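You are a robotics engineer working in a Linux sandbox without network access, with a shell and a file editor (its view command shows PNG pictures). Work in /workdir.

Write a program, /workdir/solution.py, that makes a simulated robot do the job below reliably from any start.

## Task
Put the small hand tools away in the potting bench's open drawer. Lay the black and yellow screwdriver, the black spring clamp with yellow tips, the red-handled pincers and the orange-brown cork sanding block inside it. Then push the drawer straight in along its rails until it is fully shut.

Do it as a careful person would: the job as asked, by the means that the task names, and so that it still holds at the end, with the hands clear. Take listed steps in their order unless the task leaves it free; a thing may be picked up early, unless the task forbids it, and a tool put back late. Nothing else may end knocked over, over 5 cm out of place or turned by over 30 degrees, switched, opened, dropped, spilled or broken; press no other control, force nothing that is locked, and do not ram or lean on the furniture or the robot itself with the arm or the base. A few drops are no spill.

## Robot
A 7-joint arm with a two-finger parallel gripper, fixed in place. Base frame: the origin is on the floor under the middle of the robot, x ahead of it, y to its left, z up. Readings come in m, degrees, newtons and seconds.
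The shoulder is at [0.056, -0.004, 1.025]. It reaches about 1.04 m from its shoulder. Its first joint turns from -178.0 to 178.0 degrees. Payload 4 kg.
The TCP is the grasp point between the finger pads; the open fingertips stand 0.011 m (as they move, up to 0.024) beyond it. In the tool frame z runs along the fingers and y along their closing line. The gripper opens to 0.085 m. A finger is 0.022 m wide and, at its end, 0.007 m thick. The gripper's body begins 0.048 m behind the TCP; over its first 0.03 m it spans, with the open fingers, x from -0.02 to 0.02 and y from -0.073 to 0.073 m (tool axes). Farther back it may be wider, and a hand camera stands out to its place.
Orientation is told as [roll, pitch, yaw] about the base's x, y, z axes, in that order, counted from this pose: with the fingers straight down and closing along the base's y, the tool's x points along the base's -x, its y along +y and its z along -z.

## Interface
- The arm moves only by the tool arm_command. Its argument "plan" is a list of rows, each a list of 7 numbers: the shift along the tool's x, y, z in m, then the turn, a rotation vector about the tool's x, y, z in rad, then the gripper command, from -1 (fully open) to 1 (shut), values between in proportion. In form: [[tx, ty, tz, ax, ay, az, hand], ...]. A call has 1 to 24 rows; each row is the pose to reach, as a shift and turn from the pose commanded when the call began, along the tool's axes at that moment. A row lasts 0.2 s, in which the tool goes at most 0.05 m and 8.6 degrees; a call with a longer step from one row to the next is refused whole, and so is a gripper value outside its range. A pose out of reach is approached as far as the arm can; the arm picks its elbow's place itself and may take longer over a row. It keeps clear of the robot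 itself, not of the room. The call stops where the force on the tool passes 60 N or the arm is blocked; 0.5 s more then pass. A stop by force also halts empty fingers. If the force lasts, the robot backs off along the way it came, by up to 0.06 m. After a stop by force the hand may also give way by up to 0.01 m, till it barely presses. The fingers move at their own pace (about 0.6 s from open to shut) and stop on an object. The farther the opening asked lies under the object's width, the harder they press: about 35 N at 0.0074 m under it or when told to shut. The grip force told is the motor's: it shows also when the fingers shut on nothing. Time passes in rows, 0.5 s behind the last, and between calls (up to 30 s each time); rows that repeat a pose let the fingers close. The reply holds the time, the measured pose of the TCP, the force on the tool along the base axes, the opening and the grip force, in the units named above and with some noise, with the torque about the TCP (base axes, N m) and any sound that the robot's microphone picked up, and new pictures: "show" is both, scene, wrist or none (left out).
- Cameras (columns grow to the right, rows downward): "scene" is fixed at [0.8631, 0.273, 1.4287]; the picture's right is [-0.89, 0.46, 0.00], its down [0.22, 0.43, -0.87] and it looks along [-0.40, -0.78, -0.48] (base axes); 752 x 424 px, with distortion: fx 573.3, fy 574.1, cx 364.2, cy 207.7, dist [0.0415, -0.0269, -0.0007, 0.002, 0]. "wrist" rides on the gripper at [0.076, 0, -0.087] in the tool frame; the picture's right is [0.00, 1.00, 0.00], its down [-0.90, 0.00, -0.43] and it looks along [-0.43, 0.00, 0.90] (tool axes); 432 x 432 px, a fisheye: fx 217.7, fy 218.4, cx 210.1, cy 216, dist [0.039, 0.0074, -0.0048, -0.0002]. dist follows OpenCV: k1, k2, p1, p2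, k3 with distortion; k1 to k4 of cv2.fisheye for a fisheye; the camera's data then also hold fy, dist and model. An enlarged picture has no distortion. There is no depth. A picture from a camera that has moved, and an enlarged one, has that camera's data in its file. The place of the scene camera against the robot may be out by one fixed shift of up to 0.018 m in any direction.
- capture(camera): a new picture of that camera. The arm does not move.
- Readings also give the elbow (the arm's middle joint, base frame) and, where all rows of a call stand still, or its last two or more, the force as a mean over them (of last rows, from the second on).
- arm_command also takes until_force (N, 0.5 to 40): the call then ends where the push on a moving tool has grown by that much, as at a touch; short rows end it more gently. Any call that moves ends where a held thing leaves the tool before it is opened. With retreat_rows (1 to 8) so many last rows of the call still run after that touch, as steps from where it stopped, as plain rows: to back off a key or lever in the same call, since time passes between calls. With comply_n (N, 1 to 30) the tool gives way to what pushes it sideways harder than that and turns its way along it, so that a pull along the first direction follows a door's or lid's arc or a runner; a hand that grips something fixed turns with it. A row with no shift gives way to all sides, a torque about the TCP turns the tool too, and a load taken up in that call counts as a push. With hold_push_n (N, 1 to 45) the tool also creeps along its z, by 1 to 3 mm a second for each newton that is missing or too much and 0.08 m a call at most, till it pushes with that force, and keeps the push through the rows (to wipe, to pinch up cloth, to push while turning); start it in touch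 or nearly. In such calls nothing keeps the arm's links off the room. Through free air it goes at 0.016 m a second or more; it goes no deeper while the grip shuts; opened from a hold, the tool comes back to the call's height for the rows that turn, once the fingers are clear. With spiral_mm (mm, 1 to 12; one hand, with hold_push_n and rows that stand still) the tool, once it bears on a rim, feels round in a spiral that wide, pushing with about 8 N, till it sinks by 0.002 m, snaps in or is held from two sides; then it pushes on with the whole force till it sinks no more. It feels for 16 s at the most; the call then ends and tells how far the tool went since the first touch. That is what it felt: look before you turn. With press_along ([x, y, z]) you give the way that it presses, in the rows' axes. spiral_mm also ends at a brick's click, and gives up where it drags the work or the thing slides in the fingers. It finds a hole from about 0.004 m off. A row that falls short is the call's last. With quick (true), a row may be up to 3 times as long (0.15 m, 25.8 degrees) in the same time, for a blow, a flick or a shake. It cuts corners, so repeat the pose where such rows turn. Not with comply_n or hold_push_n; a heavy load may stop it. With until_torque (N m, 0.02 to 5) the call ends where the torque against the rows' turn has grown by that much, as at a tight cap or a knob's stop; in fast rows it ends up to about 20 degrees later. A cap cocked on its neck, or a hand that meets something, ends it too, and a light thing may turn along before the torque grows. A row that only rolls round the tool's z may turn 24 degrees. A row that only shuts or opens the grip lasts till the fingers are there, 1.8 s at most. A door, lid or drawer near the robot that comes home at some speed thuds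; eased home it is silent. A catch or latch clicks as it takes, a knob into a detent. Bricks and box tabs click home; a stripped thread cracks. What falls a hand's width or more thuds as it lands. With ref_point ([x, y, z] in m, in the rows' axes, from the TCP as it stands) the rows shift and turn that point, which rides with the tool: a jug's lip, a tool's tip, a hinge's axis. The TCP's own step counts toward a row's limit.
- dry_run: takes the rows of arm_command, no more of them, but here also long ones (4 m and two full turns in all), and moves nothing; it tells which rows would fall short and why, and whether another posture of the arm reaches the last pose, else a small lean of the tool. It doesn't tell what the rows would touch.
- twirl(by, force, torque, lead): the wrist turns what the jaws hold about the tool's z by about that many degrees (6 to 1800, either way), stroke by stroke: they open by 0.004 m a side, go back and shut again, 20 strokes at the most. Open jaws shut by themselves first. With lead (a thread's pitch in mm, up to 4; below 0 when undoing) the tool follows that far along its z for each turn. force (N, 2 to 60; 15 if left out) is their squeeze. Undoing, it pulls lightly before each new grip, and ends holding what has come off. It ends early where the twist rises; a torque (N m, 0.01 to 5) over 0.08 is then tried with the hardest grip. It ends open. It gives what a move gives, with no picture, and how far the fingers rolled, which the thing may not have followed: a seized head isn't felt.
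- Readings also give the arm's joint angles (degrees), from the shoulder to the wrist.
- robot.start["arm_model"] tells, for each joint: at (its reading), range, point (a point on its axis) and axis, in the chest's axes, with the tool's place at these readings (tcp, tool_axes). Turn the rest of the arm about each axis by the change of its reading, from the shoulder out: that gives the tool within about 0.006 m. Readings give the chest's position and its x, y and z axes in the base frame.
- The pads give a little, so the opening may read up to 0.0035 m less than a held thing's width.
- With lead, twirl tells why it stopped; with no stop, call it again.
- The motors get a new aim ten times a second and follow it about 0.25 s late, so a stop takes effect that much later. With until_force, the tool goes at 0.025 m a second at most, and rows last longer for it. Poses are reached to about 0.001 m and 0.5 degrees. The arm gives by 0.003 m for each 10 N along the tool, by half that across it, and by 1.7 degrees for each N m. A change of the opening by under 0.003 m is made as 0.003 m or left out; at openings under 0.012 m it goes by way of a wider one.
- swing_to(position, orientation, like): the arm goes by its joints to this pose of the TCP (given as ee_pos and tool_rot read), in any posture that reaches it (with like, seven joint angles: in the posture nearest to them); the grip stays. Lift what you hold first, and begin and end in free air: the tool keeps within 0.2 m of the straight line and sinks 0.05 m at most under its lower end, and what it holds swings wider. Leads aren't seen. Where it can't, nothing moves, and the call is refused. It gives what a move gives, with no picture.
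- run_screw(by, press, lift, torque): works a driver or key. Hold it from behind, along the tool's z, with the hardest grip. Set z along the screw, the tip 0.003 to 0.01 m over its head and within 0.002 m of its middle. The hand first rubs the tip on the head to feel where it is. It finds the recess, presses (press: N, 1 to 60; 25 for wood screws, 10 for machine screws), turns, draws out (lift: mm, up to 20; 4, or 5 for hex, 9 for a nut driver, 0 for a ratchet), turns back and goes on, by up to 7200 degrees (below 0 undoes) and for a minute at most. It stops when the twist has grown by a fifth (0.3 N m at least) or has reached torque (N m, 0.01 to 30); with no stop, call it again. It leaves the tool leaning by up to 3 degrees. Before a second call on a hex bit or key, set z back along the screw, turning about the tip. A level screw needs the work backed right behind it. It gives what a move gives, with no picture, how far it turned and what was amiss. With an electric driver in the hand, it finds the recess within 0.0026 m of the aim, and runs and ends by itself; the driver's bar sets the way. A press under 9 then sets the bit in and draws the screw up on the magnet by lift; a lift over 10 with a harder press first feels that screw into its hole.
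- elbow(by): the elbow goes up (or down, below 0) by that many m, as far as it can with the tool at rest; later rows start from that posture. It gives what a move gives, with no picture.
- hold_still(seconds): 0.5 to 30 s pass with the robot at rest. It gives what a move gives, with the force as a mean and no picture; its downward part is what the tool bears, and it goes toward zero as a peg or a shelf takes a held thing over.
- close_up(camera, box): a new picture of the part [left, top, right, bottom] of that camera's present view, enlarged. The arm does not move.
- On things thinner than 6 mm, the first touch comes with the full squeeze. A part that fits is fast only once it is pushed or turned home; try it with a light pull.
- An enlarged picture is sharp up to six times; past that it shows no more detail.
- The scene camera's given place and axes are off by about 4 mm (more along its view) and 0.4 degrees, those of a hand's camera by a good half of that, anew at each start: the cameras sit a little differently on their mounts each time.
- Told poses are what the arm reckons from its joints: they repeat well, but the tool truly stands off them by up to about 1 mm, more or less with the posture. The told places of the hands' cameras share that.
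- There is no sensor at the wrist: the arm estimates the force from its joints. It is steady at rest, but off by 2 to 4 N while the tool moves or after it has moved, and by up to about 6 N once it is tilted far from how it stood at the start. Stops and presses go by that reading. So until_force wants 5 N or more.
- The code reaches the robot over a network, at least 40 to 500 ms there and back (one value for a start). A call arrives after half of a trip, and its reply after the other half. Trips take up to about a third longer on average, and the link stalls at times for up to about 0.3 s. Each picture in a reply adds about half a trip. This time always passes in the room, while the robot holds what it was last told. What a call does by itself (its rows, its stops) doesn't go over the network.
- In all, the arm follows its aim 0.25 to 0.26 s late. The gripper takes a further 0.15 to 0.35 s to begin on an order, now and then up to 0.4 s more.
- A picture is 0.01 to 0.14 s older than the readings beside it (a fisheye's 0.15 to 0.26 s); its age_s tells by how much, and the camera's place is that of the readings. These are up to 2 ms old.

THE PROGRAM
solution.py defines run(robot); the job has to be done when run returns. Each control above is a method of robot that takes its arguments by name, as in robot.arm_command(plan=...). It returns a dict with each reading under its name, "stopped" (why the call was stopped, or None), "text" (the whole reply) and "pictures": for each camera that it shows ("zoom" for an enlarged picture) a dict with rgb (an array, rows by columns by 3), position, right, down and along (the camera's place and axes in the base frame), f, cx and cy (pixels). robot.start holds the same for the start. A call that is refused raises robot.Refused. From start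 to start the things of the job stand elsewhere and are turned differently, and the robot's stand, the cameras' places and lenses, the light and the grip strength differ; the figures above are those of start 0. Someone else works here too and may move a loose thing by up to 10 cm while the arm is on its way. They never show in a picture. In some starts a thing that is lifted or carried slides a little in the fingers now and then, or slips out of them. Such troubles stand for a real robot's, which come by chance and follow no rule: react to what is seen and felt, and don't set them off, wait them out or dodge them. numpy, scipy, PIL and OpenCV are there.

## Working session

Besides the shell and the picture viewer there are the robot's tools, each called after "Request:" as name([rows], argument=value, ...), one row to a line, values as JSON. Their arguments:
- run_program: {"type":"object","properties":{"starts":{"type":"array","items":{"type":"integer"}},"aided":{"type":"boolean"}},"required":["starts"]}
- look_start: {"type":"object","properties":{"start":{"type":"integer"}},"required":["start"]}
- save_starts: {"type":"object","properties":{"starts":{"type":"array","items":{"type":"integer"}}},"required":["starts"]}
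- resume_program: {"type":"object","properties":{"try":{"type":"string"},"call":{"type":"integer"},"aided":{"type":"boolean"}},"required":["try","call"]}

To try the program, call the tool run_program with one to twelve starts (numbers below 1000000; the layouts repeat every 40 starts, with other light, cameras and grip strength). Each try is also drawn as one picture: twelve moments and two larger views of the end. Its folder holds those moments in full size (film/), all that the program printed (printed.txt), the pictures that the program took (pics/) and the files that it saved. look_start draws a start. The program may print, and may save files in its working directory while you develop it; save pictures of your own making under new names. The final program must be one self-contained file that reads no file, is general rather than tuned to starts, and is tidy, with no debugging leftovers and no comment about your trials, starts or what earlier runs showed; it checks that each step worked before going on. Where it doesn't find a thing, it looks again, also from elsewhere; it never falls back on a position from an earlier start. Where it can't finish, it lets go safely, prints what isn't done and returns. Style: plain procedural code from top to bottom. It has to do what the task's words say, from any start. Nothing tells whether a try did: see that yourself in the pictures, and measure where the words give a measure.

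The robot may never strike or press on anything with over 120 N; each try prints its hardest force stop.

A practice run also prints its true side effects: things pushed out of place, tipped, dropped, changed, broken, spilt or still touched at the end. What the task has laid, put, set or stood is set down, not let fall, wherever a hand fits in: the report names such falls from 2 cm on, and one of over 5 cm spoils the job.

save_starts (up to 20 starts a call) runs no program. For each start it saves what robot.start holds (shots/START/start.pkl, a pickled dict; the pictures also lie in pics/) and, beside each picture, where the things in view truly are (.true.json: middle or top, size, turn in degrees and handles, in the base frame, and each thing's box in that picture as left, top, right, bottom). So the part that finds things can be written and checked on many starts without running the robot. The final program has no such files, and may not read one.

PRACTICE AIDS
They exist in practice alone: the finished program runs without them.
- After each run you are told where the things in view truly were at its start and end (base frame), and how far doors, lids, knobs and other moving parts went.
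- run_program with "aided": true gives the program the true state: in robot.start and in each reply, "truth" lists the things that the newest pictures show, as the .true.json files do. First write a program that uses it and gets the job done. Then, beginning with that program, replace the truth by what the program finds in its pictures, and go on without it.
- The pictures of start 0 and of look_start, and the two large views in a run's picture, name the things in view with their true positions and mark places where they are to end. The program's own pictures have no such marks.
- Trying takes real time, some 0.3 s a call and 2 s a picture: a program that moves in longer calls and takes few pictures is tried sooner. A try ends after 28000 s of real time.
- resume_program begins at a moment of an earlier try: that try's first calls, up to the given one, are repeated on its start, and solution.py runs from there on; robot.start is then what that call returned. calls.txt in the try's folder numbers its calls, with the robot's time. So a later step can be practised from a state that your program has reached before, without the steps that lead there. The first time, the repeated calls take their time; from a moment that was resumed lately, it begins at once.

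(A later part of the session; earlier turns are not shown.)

```bash
cd /workdir && cat src/a_head.py src/b_shapes.py
```

```text
"""Put four hand tools into the potting bench's open drawer and push the drawer shut.

Once the bench is found, all geometry is in the bench frame: the origin lies under the middle of
the open drawer, x runs along the bench to the right, y along the rails into the bench, z up.
Lengths are in metres and angles in radians, unless a name says otherwise.
"""
import functools
import itertools
from types import SimpleNamespace as Record

import cv2
import numpy as np
from scipy import ndimage, optimize
from scipy.spatial.transform import Rotation

# ---------------------------------------------------------------- sizes of things

TOP_Z, UNDER_Z, EDGE_Y = 0.88, 0.849, 0.017         # worktop: face, underside, front edge
FLOOR_Z, RIM_Z, HALF_WIDTH = 0.727, 0.808, 0.309    # drawer: floor, top of its sides, inside
PANEL_Y, PANEL_Z, FRONT_Y = (-0.226, -0.208), 0.835, -0.202   # its front panel and inner wall
HANDLE_Y, HANDLE_Z = -0.273, 0.778                  # the face of its handle
RECESS = 0.057                                      # the shut panel lies this far behind the edge

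# Boxes as (x0, x1, y0, y1, top).
DRAWER_WALLS = [(-0.33, 0.33, PANEL_Y[0], FRONT_Y, PANEL_Z), (-0.07, 0.07, HANDLE_Y, FRONT_Y, 0.785),
                (-0.33, -HALF_WIDTH, FRONT_Y, 0.2, RIM_Z), (HALF_WIDTH, 0.33, FRONT_Y, 0.2, RIM_Z)]
WORKTOP = (-0.43, 1.2, EDGE_Y, 0.62, TOP_Z)
VICE = [(-0.375, -0.207, 0.02, 0.155, 0.895), (-0.335, -0.247, 0.02, 0.15, 0.96),
        (-0.333, -0.249, -0.035, 0.09, 1.022), (-0.356, -0.226, 0.012, 0.075, 1.022),
        (-0.375, -0.207, -0.066, -0.044, 0.94)]

# A tool lies along its own x, with its weight at x = `balance`. Its strokes are (colour, half width,
# half height, centre line) and are mirrored in y. It counts as seen from a match of `least_score`
# on, and looks the same `symmetry` times in a full turn. It may be laid down rolled about its long
# axis by one of `lay_roll_deg`.
Tool = functools.partial(Record, symmetry=1, hinge=0.0, drag_by=None)

# A part is gripped across, with the pads' rear edge at one of `stations`, the fingertips aimed
# `tip_gap` over the ground and the hand rolled by one of `roll_deg`. A wedge touches that edge alone.
Part = functools.partial(Record, wedge=False)

TOOLS = {
    "screwdriver": Tool(
        height=0.026, balance=-0.04, least_score=0.6, lay_roll_deg=(0, 12, 24),
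        lift_by=Part(width=0.028, stations=(-0.064, -0.078, -0.091), tip_gap=0.002, roll_deg=(0, 10, 20, 30)),
        strokes=[("steel", 0.003, 0.003, [(-0.002, 0), (0.1, 0)]),
                 ("dark", 0.0103, 0.0095, [(-0.03, 0), (-0.002, 0)]),
                 ("dark", 0.0127, 0.0115, [(-0.047, 0), (-0.03, 0)]),
                 ("yellow", 0.0138, 0.0125, [(-0.074, 0), (-0.047, 0)]),
                 ("dark", 0.0127, 0.011, [(-0.097, 0), (-0.074, 0)])]),
    "spring clamp": Tool(
        height=0.025, balance=0.003, least_score=0.38, lay_roll_deg=(0, 7, 13),
        lift_by=Part(width=0.056, stations=(0.015,), tip_gap=0.002, roll_deg=(0, 4, 8)),
        strokes=[("steel", 0.007, 0.008, [(0.005, 0), (0.005, 0.015)]),
                 ("dark", 0.0065, 0.0115, [(0.065, 0.009), (0.054, 0.016), (0.04, 0.019),
                                           (0.015, 0.0205), (-0.02, 0.025), (-0.06, 0.035)]),
                 ("yellow", 0.0055, 0.0095, [(-0.032, 0.037), (-0.076, 0.041)]),
                 ("yellow", 0.007, 0.0105, [(0.057, 0), (0.075, 0)])]),
    "pincers": Tool(
        height=0.014, balance=-0.005, least_score=0.52, lay_roll_deg=(0, 9, 18), hinge=0.0735,
        lift_by=Part(width=0.045, stations=(-0.01,), tip_gap=-0.002, roll_deg=(0, 2, 5), wedge=True),
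        drag_by=Part(width=0.022, stations=(0.058,), tip_gap=0.001, roll_deg=(0, 8, 16, 22)),
        strokes=[("dark", 0.004, 0.005, [(0.025, 0.0125), (0.048, 0.0095), (0.063, 0.002)]),
                 ("dark", 0.0095, 0.007, [(0.062, 0), (0.081, 0)]),
                 ("dark", 0.004, 0.007, [(0.079, 0.007), (0.091, 0.0145), (0.103, 0.009), (0.104, 0)]),
                 ("red", 0.0062, 0.0065, [(0.025, 0.0125), (-0.03, 0.017), (-0.107, 0.02)])]),
    "sanding block": Tool(
        height=0.03, balance=0.0, least_score=0.57, lay_roll_deg=(0, 8, 16), symmetry=2,
        lift_by=Part(width=0.062, stations=(-0.012, -0.027, 0.003, -0.042, 0.018), tip_gap=0.004, roll_deg=(0, 5, 10)),
        strokes=[("cork", 0.031, 0.015, [(-0.055, 0), (0.055, 0)])]),
}

SHOULDER = np.array([0.058, 0.0, 1.025])            # in the base frame
UPPER_ARM, FOREARM, HAND_LENGTH = 0.421, 0.3145, 0.3095
MAX_OPENING, RELEASE_PLAY = 0.085, 0.007
MAX_STRETCH = 0.731                                 # shoulder to wrist
MAP_AREA, MAP_CELL, GAP_UNIT = (-0.54, 0.9, -0.45, 0.63), 0.003, 0.00025
DRAWER_AREA = (-0.33, 0.33, -0.23, 0.11)
UP = np.array([0.0, 0.0, 1.0])


# ---------------------------------------------------------------- geometry

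def wrap(angle):
    return (angle + np.pi) % (2 * np.pi) - np.pi


def turn(axis, angle):
    """Rotation matrix about the x, y or z axis."""
    i, j = {"x": (1, 2), "y": (2, 0), "z": (0, 1)}[axis]
    matrix = np.eye(3)
    matrix[i, i] = matrix[j, j] = np.cos(angle)
    matrix[j, i], matrix[i, j] = np.sin(angle), -np.sin(angle)
    return matrix


def placed(points, pose, z=0.0):
    """Points of a thing that stands at pose (x, y, yaw) on the level z."""
    return np.asarray(points) @ turn("z", pose[2]).T + [pose[0], pose[1], z]


def along_line(corners, spacing):
    """Points along a polyline, no farther apart than spacing."""
    corners = np.asarray(corners, float)
    parts = [np.linspace(a, b, int(np.linalg.norm(b - a) / spacing) + 1, endpoint=False)
             for a, b in zip(corners, corners[1:])]
    return np.vstack(parts + [corners[-1:]])


def level_grid(area, z, cell):
    """The points of a level sheet over area (x0, x1, y0, y1); rows run along y, columns along x."""
    x, y = np.meshgrid(np.arange(area[0], area[1], cell), np.arange(area[2], area[3], cell))
    return np.dstack([x, y, np.full(x.shape, z)])


def fill_hull(image, pixels, value):
    hull = cv2.convexHull(np.round(np.asarray(pixels) * 16).astype(np.int32))
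    cv2.fillConvexPoly(image, hull, value, cv2.LINE_8, 4)


def ramp(value, low, high):
    return np.clip((value - low) / (high - low), 0, 1)


def climb(score, guess, steps):
    """The nearby maximum of score, and its value."""
    steps = np.asarray(steps, float)
    simplex = np.vstack([np.zeros(len(steps)), np.eye(len(steps))])
    best = optimize.minimize(lambda d: -score(guess + d * steps), simplex[0], method="Nelder-Mead",
                             options={"initial_simplex": simplex, "xatol": 0.03, "fatol": 1e-3})
    return guess + best.x * steps, -best.fun


# ---------------------------------------------------------------- pictures

def in_frame(picture, frame):
    """The picture with its camera told in the frame (x, y, yaw)."""
    axes = turn("z", frame[2])
    moved = {key: np.asarray(picture[key]) @ axes for key in ("right", "down", "along")}
    moved["position"] = (np.asarray(picture["position"]) - [frame[0], frame[1], 0]) @ axes
    return {**picture, **moved}


def project(picture, points):
    """Columns and rows at which points show, and whether they are in the field of view."""
    rays = points - picture["position"]
    x, y, z = rays @ picture["right"], rays @ picture["down"], rays @ picture["along"]
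    k = picture.get("dist", np.zeros(5))
    radius = np.hypot(x, y) + 1e-9
    angle = np.arctan2(radius, z)
    if picture.get("model") == "fisheye":
        scale = angle * np.polyval([k[3], k[2], k[1], k[0], 1], angle ** 2) / radius
        x, y = x * scale, y * scale
    else:
        x, y = x / np.maximum(z, 0.01), y / np.maximum(z, 0.01)
        r2 = np.minimum(x * x + y * y, 2.0)
        scale = np.polyval([k[4], k[1], k[0], 1], r2)
        x, y = (x * scale + 2 * k[2] * x * y + k[3] * (r2 + 2 * x * x),
                y * scale + 2 * k[3] * x * y + k[2] * (r2 + 2 * y * y))
    column = picture["cx"] + picture["f"] * x
    row = picture["cy"] + picture.get("fy", picture["f"]) * y
    rows, columns = picture["rgb"].shape[:2]
    inside = (angle < 1.05) & (column > 1) & (column < columns - 2) & (row > 1) & (row < rows - 2)
    return column.astype(np.float32), row.astype(np.float32), inside


def sample(picture, points, layer="rgb"):
    """The picture's values at a 2-D array of points, and where these are in view and not behind the hand."""
    column, row, seen = project(picture, points)
    if "hand" in picture:
        seen &= cv2.remap(picture["hand"], column, row, cv2.INTER_NEAREST) == 0
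    values = cv2.remap(picture[layer], column, row, cv2.INTER_LINEAR, borderMode=cv2.BORDER_REPLICATE)
    return values.astype(np.float32), seen


def speckle_of(rgb):
    """How speckled a picture is round each pixel, as opposed to plain or striped: from 0 to 1."""
    grey = np.log(cv2.GaussianBlur(rgb[..., 1:].mean(2, np.float32), (0, 0), 0.7) + 60)
    speckle = cv2.medianBlur(np.sqrt(np.abs(cv2.cornerMinEigenVal(grey, 5))), 5)
    return ramp(speckle / float(np.clip(np.median(speckle[rgb.max(2) > 120]), 0.004, 0.008)), 1.7, 3.5)


# ---------------------------------------------------------------- shapes of the hand and the tools

def tip_reach(opening):
    """How far the fingertips stand beyond the TCP; they swing on links of 57 mm."""
    return 0.0245 - 0.057 + np.sqrt(0.057 ** 2 - (opening / 2 - 0.0055) ** 2)


@functools.cache
def hand_pieces(opening, spacing=0.014):
    """Points on the hand's convex pieces, in its own frame: two fingers, two linkages, the rest."""
    y, z = opening / 2, tip_reach(opening)
    knuckle = (0.062 + 0.11 * opening, -0.064 - 0.33 * opening)
    finger = [(y, z - 0.04), (y, z), (y + 0.007, z), (y + 0.012, z - 0.008), (y + 0.013, z - 0.04)]
    linkage = [(0.005, -0.085), (y + 0.003, z - 0.042), (y + 0.031, z - 0.044), knuckle, (0.04, -0.1)]
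    palm = [(0.043, -0.085), (0.028, -0.05), (-0.028, -0.05), (-0.043, -0.085)]
    box = [(-0.03, -0.085), (-0.056, -0.085), (-0.056, -0.124)]
    camera = [(0.066, -0.097), (0.088, -0.085), (0.099, -0.107)]
    housing = [(0.035, -0.14), (0.079, -0.14), (0.079, -0.168)]
    pieces = []
    for outline, half, side in [(finger, 0.011, 1), (finger, 0.011, -1), (linkage, 0.016, 1),
                                (linkage, 0.016, -1), (palm, 0.02, 1)]:
        rim = along_line(outline, spacing) * [side, 1]
        pieces.append(np.vstack([np.insert(rim, 0, x, 1) for x in (-half, half)]))
    for outline, half in [(box, 0.018), (camera, 0.016), (housing, 0.046)]:
        rim = along_line(outline, spacing)
        pieces.append(np.vstack([np.insert(rim, 1, y, 1) for y in along_line([[-half], [half]], 1.5 * spacing)]))
    for back in along_line([[0.1], [0.14], [0.33]], 2 * spacing)[:, 0]:
        radius = np.interp(back, (0.2, 0.3), (0.039, 0.06))
        pieces.append(np.array([turn("z", a) @ [radius, 0, -back] for a in np.arange(10) * np.pi / 5]))
    return pieces


def hand_mask(picture, position, axes, opening):
    """The pixels of a wrist picture that the hand itself covers."""
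    mask = np.zeros(picture["rgb"].shape[:2], np.uint8)
    for piece in hand_pieces(opening)[:5]:
        column, row, _ = project(picture, piece @ axes.T + position)
        fill_hull(mask, np.clip(np.c_[column, row], -3000, 3000), 1)
    margin = int(0.025 * picture["f"])
    return cv2.dilate(mask, np.ones((2 * margin + 1, 2 * margin + 1), np.uint8))


@functools.cache
def tool_pieces(name):
    """The colours and corners of a tool's convex pieces, about its middle."""
    colours, corners = [], []
    for colour, half_width, half_height, line in TOOLS[name].strokes:
        bevel = 1.0 if colour == "cork" else 0.45
        section = [(a * w * half_width, b * h * half_height)
                   for w, h in ((1, bevel), (bevel, 1)) for a in (-1, 1) for b in (-1, 1)]
        for side in (1, -1) if any(y for _, y in line) else (1,):
            ends = np.array([(x, side * y, 0) for x, y in line])
            for a, b in zip(ends, ends[1:]):
                across = np.cross(UP, b - a) / np.linalg.norm(b - a)
                colours.append(colour)
                corners.append([end + across * w + UP * h for end in (a, b) for w, h in section])
    return colours, np.array(corners)


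def gaping(name, gape):
    """The corners of a tool whose halves are spread about its hinge by this angle."""
    corners = tool_pieces(name)[1]
    sides = np.sign(corners[..., 1].mean(1, keepdims=True).round(4))
    return corners + (sides * np.abs((corners[..., 0] - TOOLS[name].hinge) * gape / 2))[..., None] * (0, 1, 0)


@functools.cache
def tool_outline(name):
    """Points round a tool's footprint, in order, at the height of its middle."""
    image = np.zeros((200, 320), np.uint8)
    for corners in tool_pieces(name)[1]:
        fill_hull(image, corners[:, :2] * 1000 + (160, 100), 1)
    image = np.maximum.accumulate(image, 0) & np.maximum.accumulate(image[::-1], 0)[::-1]
    contour = max(cv2.findContours(image, cv2.RETR_EXTERNAL, cv2.CHAIN_APPROX_NONE)[0], key=len)
    corners = (cv2.approxPolyDP(contour, 1.2, True)[:, 0] - (160, 100)) / 1000
    return np.insert(along_line([*corners, corners[0]], 0.009), 2, 0, 1)


@functools.cache
def tool_footprint(name):
    """Points on a tool's outline and on its centre line."""
    outline = tool_outline(name)
    return np.vstack([outline, along_line([(outline[:, 0].min(), 0, 0), (outline[:, 0].max(), 0, 0)], 0.02)])


# ---------------------------------------------------------------- free room

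def map_cells(points, area=MAP_AREA):
    return (np.asarray(points)[..., :2] - (area[0], area[2])) / MAP_CELL


def box_heights(boxes):
    """A height map of the boxes."""
    heights = np.zeros(level_grid(MAP_AREA, 0, MAP_CELL).shape[:2], np.float32)
    for x0, x1, y0, y1, top in sorted(boxes, key=lambda box: box[4]):
        fill_hull(heights, map_cells(list(itertools.product((x0, x1), (y0, y1)))), top)
    return heights


def with_tools(heights, sightings):
    """The height map with the tools drawn in where they were seen."""
    for name, lying in sightings.items():
        layer = np.zeros_like(heights)
        outline = map_cells(placed(tool_outline(name), lying.pose))
        cv2.fillPoly(layer, [np.round(outline).astype(np.int32)], lying.ground + TOOLS[name].height)
        heights = np.maximum(heights, layer)
    return heights


def free_room(heights, ground, area=MAP_AREA):
    """For each level of a height map above the ground, the distances to what stands that high."""
    heights = np.where(heights > ground + 0.001, np.ceil(heights / 0.004) * 0.004, 0)
    levels = np.unique(heights[heights > 0])
    gaps = np.full((len(levels) + 1, *heights.shape), 255, np.uint8)
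    for gap, level in zip(gaps, levels):
        cells = cv2.distanceTransform((heights < level).astype(np.uint8), cv2.DIST_L2, 5)
        gap[:] = np.minimum(cells * (MAP_CELL / GAP_UNIT), 255)
    return Record(levels=levels + 0.006, gaps=gaps, area=area)


def clearance(room, points):
    """The least sideways distance from each set of points to anything about as high as they are."""
    cells = (map_cells(points, room.area) + 0.5).astype(int)
    level = np.searchsorted(room.levels, points[..., 2])
    _, rows, columns = room.gaps.shape
    return room.gaps[level, cells[..., 1].clip(0, rows - 1), cells[..., 0].clip(0, columns - 1)].min(-1) * GAP_UNIT


def clearance_over(room, points, spots):
    """The clearance of one set of points, shifted to each spot of a level grid of map cells."""
    points = points + spots[0, 0]
    cells = (map_cells(points, room.area) + 0.5).astype(int)
    level = np.searchsorted(room.levels, points[:, 2])
    windows = np.lib.stride_tricks.sliding_window_view(room.gaps, spots.shape[:2], (1, 2))
    on_map = (cells >= 0).all(1)
    return windows[level[on_map], cells[on_map, 1], cells[on_map, 0]].min(0) * np.float32(GAP_UNIT)


def crowding(gap):
    """The cost of coming as near to something as gap."""
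    return (np.maximum(0.018 - gap, 0) / 0.006) ** 2 + 100 * (gap < 0.003)


# ---------------------------------------------------------------- the arm's reach

def hand_axes(lean, spin):
    """The hand's axes with the fingers tipped from the vertical toward lean, its camera toward spin."""
    return Rotation.from_rotvec([lean[1], -lean[0], 0]).as_matrix() @ turn("z", spin) @ turn("x", np.pi)


def lean_and_spin(axes):
    sideways = np.hypot(*axes[:2, 2]) + 1e-9
    lean = axes[:2, 2] / sideways * np.arctan2(sideways, -axes[2, 2])
    upright = hand_axes(lean, 0).T @ axes
    return lean, -np.arctan2(upright[1, 0], upright[0, 0])


def bearing(job, position):
    offset = position - job.shoulder
    return np.arctan2(offset[..., 1], offset[..., 0])


def twist(job, position, axes):
    """How far the hand's camera is turned from facing away from the shoulder."""
    return wrap(lean_and_spin(axes)[1] - bearing(job, position))


def arm_strain(job, position, axes):
    """The cost of holding the hand so with the elbow up; infinite beyond the joints' ends."""
    wrist = position - HAND_LENGTH * axes[:, 2] - job.shoulder
    stretch = np.linalg.norm(wrist, axis=-1)
    fold = np.arccos(np.clip((stretch ** 2 + FOREARM ** 2 - UPPER_ARM ** 2) / (2 * stretch * FOREARM), -1, 1))
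    slope = np.arcsin(wrist[..., 2] / stretch) - fold
    outward = wrist[..., :2] @ axes[:2, 2] / np.linalg.norm(wrist[..., :2], axis=-1)
    bend_deg = np.degrees(np.arccos(np.clip(np.cos(slope) * outward + np.sin(slope) * axes[2, 2], -1, 1)))
    twist_deg = np.degrees(np.abs(twist(job, position, axes)))
    cost = (2 * ramp(stretch, 0.69, MAX_STRETCH) ** 2 + 2 * ramp(stretch, 0.36, 0.29) ** 2
            + 2 * ramp(bend_deg, 85, 110) ** 2 + 2 * ramp(twist_deg, 100, 170) ** 2)
    possible = (stretch > 0.29) & (stretch < MAX_STRETCH) & (bend_deg < 110) & (twist_deg < 170)
    return np.where(possible, cost, np.inf)


def drawn_in(job, position, axes):
    """The position, drawn level toward the shoulder as far as the arm's length demands."""
    wrist = position - HAND_LENGTH * axes[:, 2] - job.shoulder
    radius = np.hypot(wrist[0], wrist[1])
    allowed = np.sqrt(max(MAX_STRETCH ** 2 - wrist[2] ** 2, 0.01))
    return position - wrist * [1, 1, 0] * max(0.0, 1 - allowed / radius)
```

```bash
cd /workdir && cat src/c_bench.py src/d_see.py
```

```text
# ---------------------------------------------------------------- finding the bench

def guess_bench(pictures):
    """The likeliest bench frame: a grey drawer before a wooden top, with a blue vice at its left."""
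    cell, reach = 0.015, 1.5
    patches = [("wood", TOP_Z, [((-0.2, 0.6, 0.03, 0.25), 1.0), ((-0.25, 0.25, -0.2, 0.0), -1.0)]),
               ("grey", RIM_Z, [((-0.3, 0.3, -0.22, -0.03), 0.7)]),
               ("blue", 0.94, [((-0.35, -0.23, -0.02, 0.14), 1.5)])]
    layers = []
    for colour, z, _ in patches:
        total, count = 0, 0
        for picture in pictures:
            rgb, seen = sample(picture, level_grid((-reach, reach, -reach, reach), z, cell))
            warmth = (rgb[..., 0] - rgb[..., 2]) / (rgb.max(2) + 20)
            share = {"wood": ramp(rgb[..., 0], 190, 230) * ramp(rgb[..., 1], 150, 190),
                     "grey": ramp(np.abs(warmth + 0.03), 0.12, 0.05) * ramp(rgb[..., 0], 215, 190),
                     "blue": ramp(warmth, -0.2, -0.35)}[colour]
            total, count = total + share * seen, count + seen
        layers.append((total / np.maximum(count, 1)).astype(np.float32))
    half = 45
    guesses = []
    for yaw in np.radians(np.arange(-180, 180, 3)):
        score = 0
        for layer, (_, _, areas) in zip(layers, patches):
            kernel = np.zeros((2 * half + 1, 2 * half + 1), np.float32)
            for (x0, x1, y0, y1), weight in areas:
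                corners = placed(list(itertools.product((x0, x1), (y0, y1), (0,))), (0, 0, yaw))
                fill_hull(kernel, corners[:, :2] / cell + half, weight * cell ** 2 / (x1 - x0) / (y1 - y0))
            score = score + cv2.filter2D(layer, -1, kernel, borderType=cv2.BORDER_CONSTANT)
        row, column = np.unravel_index(score.argmax(), score.shape)
        guesses.append((score.max(), np.array([column * cell - reach, row * cell - reach, yaw])))
    return max(guesses, key=lambda guess: guess[0])[1]


def edge_score(pictures, edges, blur):
    """How well these straight edges, given by their ends, show in the pictures: from 0 to 1."""
    points = np.linspace(edges[:, 0], edges[:, 1], 24, axis=1)
    offsets = np.array([-1.6, -1.0, -0.4, 0.4, 1.0, 1.6])
    total, count = 0.0, 20.0
    for picture in pictures:
        across = np.cross(points - picture["position"], points[:, -1:] - points[:, :1])
        across *= blur / np.linalg.norm(across, axis=2, keepdims=True)
        rgb, seen = sample(picture, np.vstack([points + across * offset for offset in offsets]))
        rgb = np.log(rgb + 60).reshape(6, *points.shape)
        seen = seen.reshape(6, *points.shape[:2]).all(0)
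        step = np.tanh(3 * np.tensordot([-0.2, -0.35, -0.45, 0.45, 0.35, 0.2], rgb, 1))
        total += np.abs((step * seen[..., None]).sum(1)).mean(1).sum()
        count += seen.sum()
    return total / count


def fit_bench(pictures, frame):
    """The frame nearby in which the edges of worktop, vice and drawer fit the pictures best, and its score."""
    edges = [((-0.19, EDGE_Y, TOP_Z), (0.5, EDGE_Y, TOP_Z)), ((-0.19, EDGE_Y, UNDER_Z), (0.3, EDGE_Y, UNDER_Z)),
             ((VICE[0][1], 0.04, 0.888), (VICE[0][1], 0.14, 0.888)),
             ((-0.3, FRONT_Y, FLOOR_Z), (0.3, FRONT_Y, FLOOR_Z))]
    edges += [((-0.32, y, PANEL_Z), (0.32, y, PANEL_Z)) for y in PANEL_Y]
    edges += [((x, -0.19, z), (x, -0.02, z)) for x in (-HALF_WIDTH, HALF_WIDTH) for z in (FLOOR_Z, RIM_Z)]

    def score(trial, blur):
        return edge_score(pictures, placed(edges, trial), blur)

    shifts = np.arange(-0.08, 0.081, 0.008)
    turns = np.radians(np.arange(-10, 11, 2))
    for trials, blur in [(([0], shifts, turns), 0.008), ((shifts, [0], [0]), 0.008), (([0], shifts / 2, turns / 4), 0.004)]:
        frames = [frame + turn("z", frame[2]) @ trial for trial in itertools.product(*trials)]
        frame = max(frames, key=functools.partial(score, blur=blur))
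    for blur in (0.005, 0.0025):
        frame, best = climb(functools.partial(score, blur=blur), frame, (blur, blur, 3 * blur))
    return frame, best


def camera_offset(shots):
    """How far the wrist camera sits from its told place, judged by the outlines of the open fingertips."""
    y, z = MAX_OPENING / 2, 0.008
    outline = np.array([(-0.011, y, z - 0.03), (-0.011, y, z), (0.011, y, z), (0.011, y + 0.006, z)])
    edges = np.vstack([np.stack([outline[:-1], outline[1:]], 1) * (1, side, 1) for side in (-1, 1)])

    def score(offset, blur):
        return sum(edge_score([shot.picture], (edges - offset) @ shot.axes.T + shot.position, blur) for shot in shots)

    offset = np.zeros(3)
    for blur in (0.003, 0.0012, 0.0005):
        offset, _ = climb(functools.partial(score, blur=blur), offset, (blur, blur, blur))
    return offset if np.linalg.norm(offset) < 0.016 else np.zeros(3)


# ---------------------------------------------------------------- seeing the tools

# For each colour: the contrast to its surroundings at which it begins to count, and its weight.
COLOURS = {"dark": (0.2, 1.0), "steel": (0.1, 0.2), "yellow": (0.07, 0.8), "red": (0.15, 1.5), "cork": (0.4, 1.0)}
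PATCH_AREA, PATCH_CELL, SEARCH_CELL = (-0.14, 0.141, -0.08, 0.081), 0.00125, 0.004
SEARCH_AREAS = {TOP_Z: (-0.43, 0.72, -0.09, 0.5), FLOOR_Z: (-0.33, 0.33, -0.23, 0.14)}


def tints(rgb):
    """How far green falls short of red, and blue of green."""
    red, green, blue = np.moveaxis(rgb, -1, 0) + 8
    return 1 - green / red, 1 - blue / green


def steepness(picture, points):
    """The sine of the angle at which the camera looks down on the points."""
    rays = picture["position"] - points
    return rays[..., 2] / np.linalg.norm(rays, axis=-1)


def in_sight(picture, points):
    """Whether the camera's view of these points in the drawer passes its walls and the worktop."""
    eye = picture["position"]
    slope = (eye - points)[..., :2] / (eye - points)[..., 2:]
    rim, panel, under, top = [points[..., :2] + slope * (z - points[..., 2:]) for z in (RIM_Z, PANEL_Z, UNDER_Z, TOP_Z)]
    return ((np.abs(rim[..., 0]) < HALF_WIDTH) & (panel[..., 1] > FRONT_Y)
            & (np.maximum(under, top)[..., 1] < EDGE_Y - 0.003))


def earthenware(rgb, cell):
    """Where a sheet of colours shows a broad stretch of terracotta."""
    redness, yellowness = tints(cv2.blur(rgb, (3, 3)))
    terracotta = ((redness > 0.34) & (yellowness > 0.17)).astype(np.uint8)
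    thin = (cv2.distanceTransform(terracotta, cv2.DIST_L2, 5) * cell < 0.02).astype(np.uint8)
    return cv2.distanceTransform(thin, cv2.DIST_L2, 5) * cell < 0.023


def view_of(picture, points):
    """How much each point of a sheet has of each colour, and where nothing known hides it."""
    rgb, seen = sample(picture, points)
    seen &= steepness(picture, points) > 0.37
    redness, yellowness = tints(rgb)
    warmth = cv2.blur(np.minimum(redness + 0.11, yellowness), (3, 3))
    if points[..., 2].mean() < RIM_Z:
        seen &= in_sight(picture, points)
        wood = 0.1
    else:
        seen &= ~earthenware(rgb, np.linalg.norm(points[0, 1] - points[0, 0]))
        wood = float(np.clip(np.percentile(np.append(warmth[seen & (warmth > 0.08)], 0), 40), 0.1, 0.2))
    speckle = sample(picture, points, "speckle")[0] * ramp(warmth, 0.08, 0.13)
    darkness = -np.log(rgb.max(-1) + 60)
    return {"dark": darkness, "steel": darkness,
            "yellow": np.clip(yellowness - np.abs(redness), 0.05, 0.4),
            "red": np.clip(redness - np.abs(yellowness), 0, 0.45),
            "cork": np.minimum(0.8 * ramp(warmth, wood + 0.02, wood + 0.15) + 0.6 * speckle, 1)}, seen


def patch_at(picture, middle, axes):
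    """The part of a picture round a tool's middle, laid out in the plane of the tool."""
    measures, seen = view_of(picture, level_grid(PATCH_AREA, 0, PATCH_CELL) @ axes.T + middle)
    return Record(measures=measures, seen=seen.astype(np.uint8), eye=(picture["position"] - middle) @ axes)


def silhouettes(name, corners, eye, cell):
    """For each colour of a tool, what it covers of a patch as the eye sees it, and a fringe round that."""
    shadows = eye[:2] + (corners[..., :2] - eye[:2]) * eye[2] / np.maximum(eye[2] - corners[..., 2:], 0.005)
    x0, x1, y0, y1 = PATCH_AREA
    labels = np.zeros((int((y1 - y0) / cell) + 1, int((x1 - x0) / cell) + 1), np.uint8)
    colours = tool_pieces(name)[0]
    for k in np.argsort(-np.linalg.norm(corners.mean(1) - eye, axis=1)):
        fill_hull(labels, (shadows[k] - (x0, y0)) / cell, colours.index(colours[k]) + 1)
    brush = np.ones((2 * round((0.016 if "cork" in colours else 0.007) / cell) + 1,) * 2, np.uint8)
    covers = {colour: (labels == colours.index(colour) + 1).astype(np.uint8) for colour in dict.fromkeys(colours)}
    return [(colour, cover, cv2.dilate(cover, brush) & (labels == 0)) for colour, cover in covers.items()]


def match(name, patch, corners):
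    """How clearly a tool with these corners stands out in the patch, and how much of it is in view."""
    total, shown, whole = 0.0, 0.0, 0.0
    for colour, cover, fringe in silhouettes(name, corners, patch.eye, PATCH_CELL):
        least, weight = COLOURS[colour]
        (inner, inner_spread), (outer, outer_spread) = [
            np.ravel(cv2.meanStdDev(patch.measures[colour], mask=mask & patch.seen)) for mask in (cover, fringe)]
        share = min(cv2.countNonZero(mask & patch.seen) / (cv2.countNonZero(mask) + 1) for mask in (cover, fringe))
        noise = 2 * (inner_spread ** 2 + outer_spread ** 2) + least ** 2
        total += weight * share * (inner - outer) / np.sqrt((inner - outer) ** 2 + noise)
        shown, whole = shown + weight * share, whole + weight
    return total / (0.9 * shown + 0.1 * whole), shown / whole


def fit_lying(name, picture, pose, ground):
    """The sighting of a tool that fits the picture best near this pose."""
    tool = TOOLS[name]
    middle = np.r_[pose[:2], ground + tool.height / 2]
    patch = patch_at(picture, middle, turn("z", pose[2]))

    def likeness(trial):
        return match(name, patch, placed(gaping(name, trial[3]), trial))

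    fit, steps = np.zeros(4), (0.004, 0.004, 0.06, 0.04)
    if likeness(fit)[1] > 0.3:
        fit[:3], score = climb(lambda trial: likeness([*trial, 0])[0], fit[:3], steps[:3])
        if tool.hinge:
            spread = max((fit + np.array([0, -tool.hinge * side, side, 1]) * gape for side in (-0.5, 0, 0.5)
                          for gape in np.arange(0.05, 0.65, 0.06)), key=likeness)
            if likeness(spread)[0] > score + 0.03:
                fit, _ = climb(lambda trial: likeness(trial)[0], spread, steps)
    score, shown = likeness(fit)
    return Record(pose=np.r_[placed(fit[:3], pose)[:2], pose[2] + fit[2]], ground=ground, gape=abs(fit[3]),
                  score=score, shown=shown, quality=score + 0.4 * (shown + steepness(picture, middle)))


def likely_poses(name, picture, ground, area):
    """The poses in this area of the worktop or the drawer at which the picture looks most like the tool."""
    points = level_grid(area, ground + TOOLS[name].height / 2, SEARCH_CELL)
    measures, seen = view_of(picture, points)
    if seen.sum() < 500:
        return []
    box = ndimage.find_objects(ndimage.binary_dilation(seen, iterations=5).astype(np.uint8))[0]
    measures = {colour: ((values - np.median(values[seen])) * seen)[box] for colour, values in measures.items()}
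    points = points[box]
    yaws = np.radians(np.arange(0, 360 / TOOLS[name].symmetry, 9))
    scores = np.ones((len(yaws), 1, 1), np.float32) * ((ground < TOP_Z) | (points[..., 1] > EDGE_Y - 0.02))
    for score, yaw in zip(scores, yaws):
        for colour, kernel in search_kernels(name, yaw):
            contrast = cv2.filter2D(measures[colour], -1, kernel, borderType=cv2.BORDER_CONSTANT)
            score *= np.tanh(np.maximum(contrast, 0) / (3 * COLOURS[colour][0]))
    poses = []
    while len(poses) < 5 and scores.max() > 0.03:
        k, row, column = np.unravel_index(scores.argmax(), scores.shape)
        poses.append(np.r_[points[row, column, :2], yaws[k]])
        near = np.linalg.norm(points - points[row, column], axis=2) < 0.04
        scores[(np.abs(wrap(yaws - yaws[k])) < 0.8)[:, None, None] & near] = 0
    return poses


@functools.cache
def search_kernels(name, yaw):
    """Filters that compare each main colour of a tool so turned with its fringe."""
    kernels = []
    for colour, cover, fringe in silhouettes(name, tool_pieces(name)[1], UP, SEARCH_CELL):
        if colour != "steel":
            kernel = np.pad(cover / cover.sum() - fringe / fringe.sum(), ((15, 15), (0, 0)))
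            kernels.append((colour, ndimage.rotate(kernel, -np.degrees(yaw), reshape=False, order=1).astype(np.float32)))
    return kernels


def has_moved(before, after):
    return np.linalg.norm(after.pose[:2] - before.pose[:2]) > 0.012 or abs(wrap(after.pose[2] - before.pose[2])) > 0.12


def find_tool(name, pictures, ground, known=None):
    """The clearest sighting of a tool on this ground, or None. With a known sighting, look near that."""
    tool = TOOLS[name]
    area = np.repeat(known.pose[:2], 2) + (-0.2, 0.2, -0.2, 0.2) if known else SEARCH_AREAS[ground]
    fits = [fit_lying(name, picture, pose, ground) for picture in pictures
            for pose in likely_poses(name, picture, ground, area) + ([known.pose] if known else [])]
    for fit in fits if known else ():
        fit.pose[2] = known.pose[2] + wrap((fit.pose[2] - known.pose[2]) * tool.symmetry) / tool.symmetry
    clear = [fit for fit in fits if fit.score > tool.least_score and fit.shown > 0.5]
    expected = [fit for fit in fits if fit.score > 0.8 * tool.least_score and fit.shown > 0.3
                and known and not has_moved(known, fit)]
    return max(clear + expected, key=lambda fit: fit.quality, default=None)


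# ---------------------------------------------------------------- seeing what is in the way

def drawer_contents(pictures):
    """A height map of the coloured things in the grey drawer. What no picture shows counts as taken."""
    floor = level_grid(MAP_AREA, FLOOR_Z, MAP_CELL)
    taken = (np.abs(floor[..., 0]) < HALF_WIDTH) & (floor[..., 1] > FRONT_Y) & (floor[..., 1] < -FRONT_Y)
    heights = np.zeros(taken.shape, np.float32)
    for height in np.arange(0.004, 0.04, 0.008):
        for picture in pictures:
            rgb, seen = sample(picture, floor + height * UP)
            seen &= in_sight(picture, floor + height * UP)
            if seen.any():
                rgb = cv2.blur(rgb + 20, (2, 2)) / np.median(rgb[seen] + 20, axis=0)
                coloured = ndimage.binary_opening(seen & (rgb.min(2) < 0.84 * rgb.max(2)), np.ones((2, 2)))
                taken &= ndimage.binary_fill_holes(ndimage.binary_dilation(coloured)) | ~seen
        heights[taken] = FLOOR_Z + height + 0.004
    return heights


def pots_in(pictures):
    """A height map of the clay pots on the worktop, which flare out above their feet."""
    top = level_grid(MAP_AREA, TOP_Z, MAP_CELL)
    views = [sample(picture, top) for picture in pictures]
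    clay = np.array([earthenware(rgb, MAP_CELL) for rgb, _ in views])
    seen = np.array([seen for _, seen in views])
    feet = (clay & seen).any(0) & (clay | ~seen).all(0) & (top[..., 1] > EDGE_Y)
    feet = ndimage.binary_opening(feet, iterations=7)
    return np.float32(TOP_Z + 0.145) * (cv2.distanceTransform(np.uint8(~feet), cv2.DIST_L2, 5) * MAP_CELL < 0.031)
```

```bash
cd /workdir && cat src/e_plan.py
```

```text
# ---------------------------------------------------------------- choosing grips and places

RAKE_OPENING = 0.05
PITCHES_DEG = (-40, -30, -20, -13, -6, 0, 6, 13, 20, 30, 40, 50, 60)
GOOD_GRIP = 5.0         # a grip that costs more is worth drawing the tool nearer for
PAD_OUTLINE = along_line([(-0.011, 0, -0.037), (-0.011, 0, 0), (0.011, 0, 0), (0.011, 0, -0.037)], 0.001)
SLIDE_HEIGHT = 0.045    # a tool passes under the worktop's edge this high over the drawer's floor


def both_ways(degrees):
    return np.radians(sorted({sign * value for value in degrees for sign in (-1, 1)}))


def between_pads(axes):
    """The steepest way up that keeps a thing between the pads."""
    way = UP - axes[:, 1] * axes[2, 1]
    return way / way[2]


def make_grip(job, name, lying, room, part, style):
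    """The grip of that style on a part of a lying tool, or None if it cannot be had.

    `position` and `axes` are the hand's when shut; `hold` tells the same about the tool's middle.
    While it is open, a rolled hand must stand higher by `rise`.
    """
    height = TOOLS[name].height
    flip, pitch, station, roll, play = style
    hold_axes = turn("x", roll) @ turn("z", flip) @ turn("x", np.pi) @ turn("y", pitch)
    opening = min(round(part.width + play + 0.06 * lying.gape, 3), MAX_OPENING)
    lowest, lowest_open = [(np.vstack(hand_pieces(width, 1)[:4]) @ hold_axes[2]).min()
                           for width in (part.width, opening)]
    offset = between_pads(hold_axes) * (part.tip_gap - height / 2 - lowest)
    pad = (PAD_OUTLINE + tip_reach(part.width) * UP) @ hold_axes.T + offset
    offset[0] += station + 0.06 * lying.gape * part.wedge - (pad[:, 0] + 300 * pad[:, 2] ** 2).min()
    position = placed(offset, lying.pose, lying.ground + height / 2)
    axes = turn("z", lying.pose[2]) @ hold_axes
    strain = float(arm_strain(job, position + 0.015 * UP, axes))
    if strain > 99 or (np.vstack(hand_pieces(opening, 1)[4:]) @ axes[2]).min() + offset[2] < height / 2 + 0.012:
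        return None
    rise = max(lowest - lowest_open, 0) * between_pads(axes)
    hand = np.vstack(hand_pieces(opening)) @ axes.T + position + rise
    gap = clearance(room, np.vstack([hand, hand + between_pads(axes) * (height + 0.015)]))
    if gap < 0.003:
        return None
    edge_height = 0.022 * max(-hold_axes[0, 2], 0) + part.width * abs(roll)
    looseness = part.wedge * min((edge_height / 0.0018) ** 2, 12 + 500 * edge_height)
    cost = (strain + crowding(gap) + looseness + (pitch / 0.55) ** 2 + (0.022 - play) * 200
            + (roll * part.width / height / 0.2) ** 2 + ((station - part.stations[0]) / 0.025) ** 2
            + 1.5 * job.failures.count((name, flip, pitch)))
    return Record(position=position, axes=axes, opening=opening, rise=rise, hold=(offset, hold_axes),
                  cost=cost, loose=looseness > 3, part=part, style=style)


def grips_for(job, name, lying, room, part):
    """The possible grips on a part of a lying tool, best first; loose ones only where they are the best."""
    grips = []
    for basis in itertools.product((0, np.pi), np.radians(PITCHES_DEG), part.stations):
        variants = [make_grip(job, name, lying, room, part, (*basis, roll, play))
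                    for roll in both_ways(part.roll_deg) for play in (0.022, 0.012)]
        grips += sorted(filter(None, variants), key=lambda grip: grip.cost)[:1]
    grips.sort(key=lambda grip: grip.cost)
    return [grip for grip in grips if grips[0].loose or not grip.loose][:20]


def stances_for(name, grips):
    """The ways to tilt a gripped tool about its long axis so that it barely settles when let go."""
    tool = TOOLS[name]
    body = tool_pieces(name)[1].reshape(-1, 3)
    pieces = hand_pieces(tool.lift_by.width + RELEASE_PLAY, 1)
    stances = []
    for grip, roll in itertools.product(grips, both_ways(tool.lay_roll_deg)):
        offset, axes = turn("x", roll) @ grip.hold[0], turn("x", roll) @ grip.hold[1]
        fingers, rest = [(np.vstack(part) @ axes[2]).min() + offset[2] for part in (pieces[:2], pieces[2:])]
        middle = -min((body @ turn("x", roll)[2]).min(), fingers, rest - 0.008)
        settling = max(middle - tool.height / 2, 0)
        if settling < 0.011:
            cost = grip.cost + (settling / 0.006) ** 2 + abs(roll)
            stances.append(Record(grip=grip, offset=offset + middle * UP, axes=axes, cost=cost))
    return stances


def floor_spots(name, yaw, rooms, spots):
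    """For a tool so turned, the cost of lying at each spot and how far it must slide in to get there."""
    outline = placed(tool_footprint(name), (0, 0, yaw))
    passable = clearance_over(rooms.whole, outline + (SLIDE_HEIGHT + 0.01) * UP, spots)
    entries = []
    for rows in range(0, 34, 3):
        gaps = np.vstack([np.zeros((rows, spots.shape[1])), passable[:len(spots) - rows]])
        entries.append(crowding(gaps - 0.002) + 10 * rows * MAP_CELL)
    costs = (crowding(clearance_over(rooms.floor, outline, spots)) + np.min(entries, 0)
             + np.minimum(crowding(clearance_over(rooms.bare_floor, outline, spots) + 0.006), 4))
    return costs, np.argmin(entries, 0) * 3 * MAP_CELL


def berths_for(job, name, grips, rooms):
    """The ways to lay a tool in the drawer with one of these grips, best first."""
    tool = TOOLS[name]
    opening = tool.lift_by.width + RELEASE_PLAY
    corners, surface = np.vstack(hand_pieces(opening, 1)), np.vstack(hand_pieces(opening))
    spots = level_grid((-0.285, 0.286, -0.186, 0.06), rooms.ground, MAP_CELL)
    stances = stances_for(name, grips)
    berths = {}
    for yaw in np.radians(np.arange(-180, 180, 10)) if stances else ():
        spot_costs, slides = floor_spots(name, yaw, rooms, spots)
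        free = spot_costs < 20
        places, slides = spots[free], slides[free]
        costs, hand_costs = np.full((2, len(stances), len(places)), np.inf)
        for k, stance in enumerate(stances if len(places) else ()):
            offset, axes = turn("z", yaw) @ stance.offset, turn("z", yaw) @ stance.axes
            swing = twist(job, np.zeros(3), axes) - twist(job, stance.grip.position, stance.grip.axes)
            gaps = clearance_over(rooms.whole, corners @ axes.T + offset, spots)[free]
            fits = gaps >= 0.003
            if fits.any():
                strain = arm_strain(job, places[fits] + offset + [[0 * UP], [0.19 * UP]], axes).mean(0)
                costs[k, fits], hand_costs[k, fits] = stance.cost + 0.4 * abs(swing) + strain, crowding(gaps[fits])
        costs += spot_costs[free]
        totals, best = (costs + hand_costs).min(0), (costs + hand_costs).argmin(0)
        for i in np.argsort(totals)[:(totals < 40).sum()]:
            key = (yaw, places[i, 0] // 0.012, places[i, 1] // 0.012)
            if key not in berths:
                stance = stances[best[i]]
                berths[key] = Record(pose=np.array([*places[i, :2], yaw]), ground=rooms.ground, slide=slides[i], grip=stance.grip,
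                                     position=places[i] + turn("z", yaw) @ stance.offset,
                                     axes=turn("z", yaw) @ stance.axes, cost=costs[best[i], i], rank=totals[i])
    berths = sorted(berths.values(), key=lambda berth: berth.rank)[:900]
    for berth in berths:
        hand = surface @ berth.axes.T + berth.position
        stages = [hand + [0, -berth.slide, SLIDE_HEIGHT], hand, hand + between_pads(berth.axes) * tool.height]
        berth.cost += crowding(clearance(rooms.whole, np.vstack(stages)))
        berth.outline = placed(tool_outline(name), berth.pose, rooms.ground)
        berth.fingers = np.vstack(hand_pieces(opening, 1)[:4]) @ berth.axes.T + berth.position
    return sorted((berth for berth in berths if berth.cost < 60), key=lambda berth: berth.cost)


def spread_out(berths, costs, count):
    """Indices of the cheapest berths that differ markedly from one another."""
    chosen = {}
    for i in np.argsort(costs):
        chosen.setdefault(tuple(berths[i].pose // (0.016, 0.024, 0.3)), i)
        if len(chosen) == count:
            break
    return list(chosen.values())


def arrange(choices):
    """One berth from each list, so that the tools and the fingers that lay them keep clear of each other."""
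    points = [np.array([np.vstack([b.outline, b.fingers]) for b in berths], np.float32) for berths in choices]
    blank = np.zeros(level_grid(DRAWER_AREA, 0, MAP_CELL).shape[:2], np.float32)
    beam = [([], 0.0, [np.array([berth.cost for berth in berths]) for berths in choices])]
    for index, berths in enumerate(choices):
        hindrance, grown = {}, []
        for laid, spent, costs in beam:
            for i in spread_out(berths, costs[0], 200 if index == 0 else 30):
                if i not in hindrance:
                    outline = np.round(map_cells(berths[i].outline, DRAWER_AREA)).astype(np.int32)
                    room = free_room(cv2.fillPoly(blank.copy(), [outline], FLOOR_Z + 0.03), FLOOR_Z, DRAWER_AREA)
                    hindrance[i] = [crowding(clearance(room, later)) for later in points[index + 1:]]
                grown.append((laid + [berths[i]], spent + costs[0][i], [c + h for c, h in zip(costs[1:], hindrance[i])]))
        beam = sorted(grown, key=lambda state: state[1] + sum(costs.min() for costs in state[2]))[:30]
    return beam[0][0], beam[0][1]


def presumed(pose, ground):
    """A sighting that stands for where a tool should be, until a picture tells better."""
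    return Record(pose=pose, ground=ground, gape=0.0, quality=0.0)


def ease_of_grip(job, name, lying, room):
    """The least cost of a plain grip for lifting a tool that lies so."""
    part = TOOLS[name].lift_by
    styles = itertools.product((0, np.pi), both_ways((0, 13, 30)), part.stations[:1],
                               both_ways(part.roll_deg[:2]), (0.022,))
    grips = filter(None, (make_grip(job, name, lying, room, part, style) for style in styles))
    return min((grip.cost for grip in grips), default=np.inf)


def hand_on(name, hold, pose):
    """The pose of a hand that has this hold on a tool which lies so on the worktop."""
    return placed(hold[0], pose, TOP_Z + TOOLS[name].height / 2), turn("z", pose[2]) @ hold[1]


def drag_for(job, name, lying, room, grip):
    """The best way to slide a tool over the worktop with this grip, to where it can be lifted well; or None."""
    body = np.vstack([tool_footprint(name), np.vstack(hand_pieces(grip.opening)) @ grip.hold[1].T + grip.hold[0]])
    best, least = None, 99
    for distance, swing, slant in itertools.product((0.02, 0.06, 0.11, 0.17, 0.24, 0.32), both_ways((0, 30, 60, 90)),
                                                    both_ways((0, 20, 40, 55, 70, 90))):
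        effort = 8 * distance + abs(swing)
        change = turn("z", bearing(job, np.r_[lying.pose[:2], 0]) + slant) @ [-distance, 0, swing]
        poses = lying.pose + np.linspace(0, 1, 16)[:, None] * change
        ends = [placed([(-0.06, 0, 0), (0.06, 0, 0)], pose)[:, 1].min() for pose in poses[::3]]
        if (effort > least or min(ends) < min(ends[0], EDGE_Y + 0.03)
                or any(arm_strain(job, *hand_on(name, grip.hold, pose)) > 99 for pose in poses[:0:-3])):
            continue
        gaps = clearance(room, np.array([placed(body, pose, TOP_Z) for pose in poses]))
        after = presumed(poses[-1], TOP_Z)
        cost = effort + ease_of_grip(job, name, after, room) if gaps.min() >= min(0.01, gaps[0]) else np.inf
        if cost < least:
            best, least = Record(grip=grip, after=after, cost=cost), cost
    return best


def rake_for(job, name, lying, heights):
    """The best way to hook the fingers behind a far tool and draw it within reach, or None."""
    tool = TOOLS[name]
    room, room_before = free_room(heights, TOP_Z), free_room(with_tools(heights, {name: lying}), TOP_Z)
    hand = np.vstack(hand_pieces(RAKE_OPENING))
    outline = tool_outline(name)
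    half_width = outline[np.abs(outline[:, 0] - tool.balance) < 0.045, 1].max()
    middle = placed([tool.balance, 0, 0], lying.pose, TOP_Z)
    heading = lying.pose[2] + np.copysign(np.pi / 2, wrap(bearing(job, middle) - lying.pose[2]))
    outward = turn("z", heading)[:, 0]
    rakes = []
    for slant, distance in itertools.product(both_ways((0, 12, 24)), np.arange(0.03, 0.2, 0.015)):
        pull = turn("z", slant) @ outward * -distance
        stages = np.linspace(0, 1, 12)[:, None, None] * pull
        gaps = clearance(room, placed(tool_footprint(name), lying.pose, TOP_Z) + stages)
        if gaps[1:].min() < min(0.004, gaps[0]) or middle[1] + pull[1] < EDGE_Y + 0.05:
            continue
        after = presumed(lying.pose + pull, TOP_Z)
        cost = ease_of_grip(job, name, after, room) + 15 * distance + (slant / 0.3) ** 2
        for lean, spare in itertools.product(np.radians((25, 32, 39, 46, 53)), (0.014, 0.022)):
            axes = hand_axes(outward[:2] * lean, heading)
            tips = np.vstack(hand_pieces(RAKE_OPENING)[:2]) @ axes.T
            tip = tips[tips[:, 2] < tips[:, 2].min() + 1e-4].mean(0)
            behind = half_width + 0.72 * tool.height * np.tan(lean) + spare
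            position = middle + outward * behind + 0.28 * tool.height * UP - tip
            points = hand @ axes.T + position
            gap = clearance(room, points + stages).min()
            if min(gap, clearance(room_before, points)) >= 0.003:
                total = cost + crowding(gap) + lean - 50 * spare + arm_strain(job, position + 0.05 * UP, axes)
                rakes.append(Record(grip=None, position=position, axes=axes, pull=pull, after=after, cost=total))
    return min((rake for rake in rakes if rake.cost < 99), key=lambda rake: rake.cost, default=None)


def bulky(heights):
    """The height map without things as slim as a pencil, across which a tool may lie."""
    core = cv2.blur(np.float32(heights > 0), (11, 11)) > 0.55
    return heights * ndimage.binary_propagation(core, mask=heights > 0)


def heights_without(job, names):
    """The height map of everything known, leaving out these tools."""
    others = {name: lying for name, lying in job.sightings.items() if name not in names}
    return with_tools(np.maximum(bulky(job.drawer), job.bench), others)


def drawer_rooms(job, names, ground):
    """The free room for laying a tool on this level of the drawer once these tools are out of the way."""
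    stowed = {name: lying for name, lying in job.sightings.items() if lying.ground < TOP_Z and name not in names}
    return Record(ground=ground, floor=free_room(with_tools(bulky(job.drawer), stowed), ground),
                  bare_floor=free_room(job.drawer, ground), whole=free_room(heights_without(job, names), ground))


def way_to_fetch(job, name, gone):
    """The grips on a tool once the tools `gone` are away, and the rake or drag that has to come first, if any."""
    tool, lying = TOOLS[name], job.sightings[name]
    heights = heights_without(job, [*gone, name])
    room = free_room(heights, lying.ground)
    grips = grips_for(job, name, lying, room, tool.lift_by)
    if lying.ground == TOP_Z and (not grips or grips[0].cost > GOOD_GRIP or grips[0].loose):
        shifts = [rake_for(job, name, lying, heights)]
        if tool.drag_by:
            shifts += [drag_for(job, name, lying, room, grip)
                       for grip in grips_for(job, name, lying, room, tool.drag_by)[:2]]
        shift = min(filter(None, shifts), key=lambda shift: shift.cost, default=None)
        if shift and (not grips or shift.cost < grips[0].cost):
            return grips_for(job, name, shift.after, room, tool.lift_by), shift
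    return grips, None


def later_berths(job, first, waiting):
    """For each tool that is still to come after the first, the berths that it could have."""
    gone, choices = [first], []
    for name in waiting:
        if name != first and name in job.sightings:
            grips, _ = way_to_fetch(job, name, gone)
            gone.append(name)
            choices.append(berths_for(job, name, grips[:12], drawer_rooms(job, gone, FLOOR_Z)))
    return [berths for berths in choices if berths]


def choose_berth(job, name, grips, later, blocked=()):
    """The best berth that leaves room for later tools; on top of other things only if the floor is full."""
    for ground in (FLOOR_Z, FLOOR_Z + 0.016, FLOOR_Z + 0.03):
        berths = [berth for berth in berths_for(job, name, grips, drawer_rooms(job, [name], ground))
                  if all(np.linalg.norm(berth.position - other.position) > 0.025 for other in blocked)]
        if berths:
            return arrange([berths, *later])[0][0]
    return None
```

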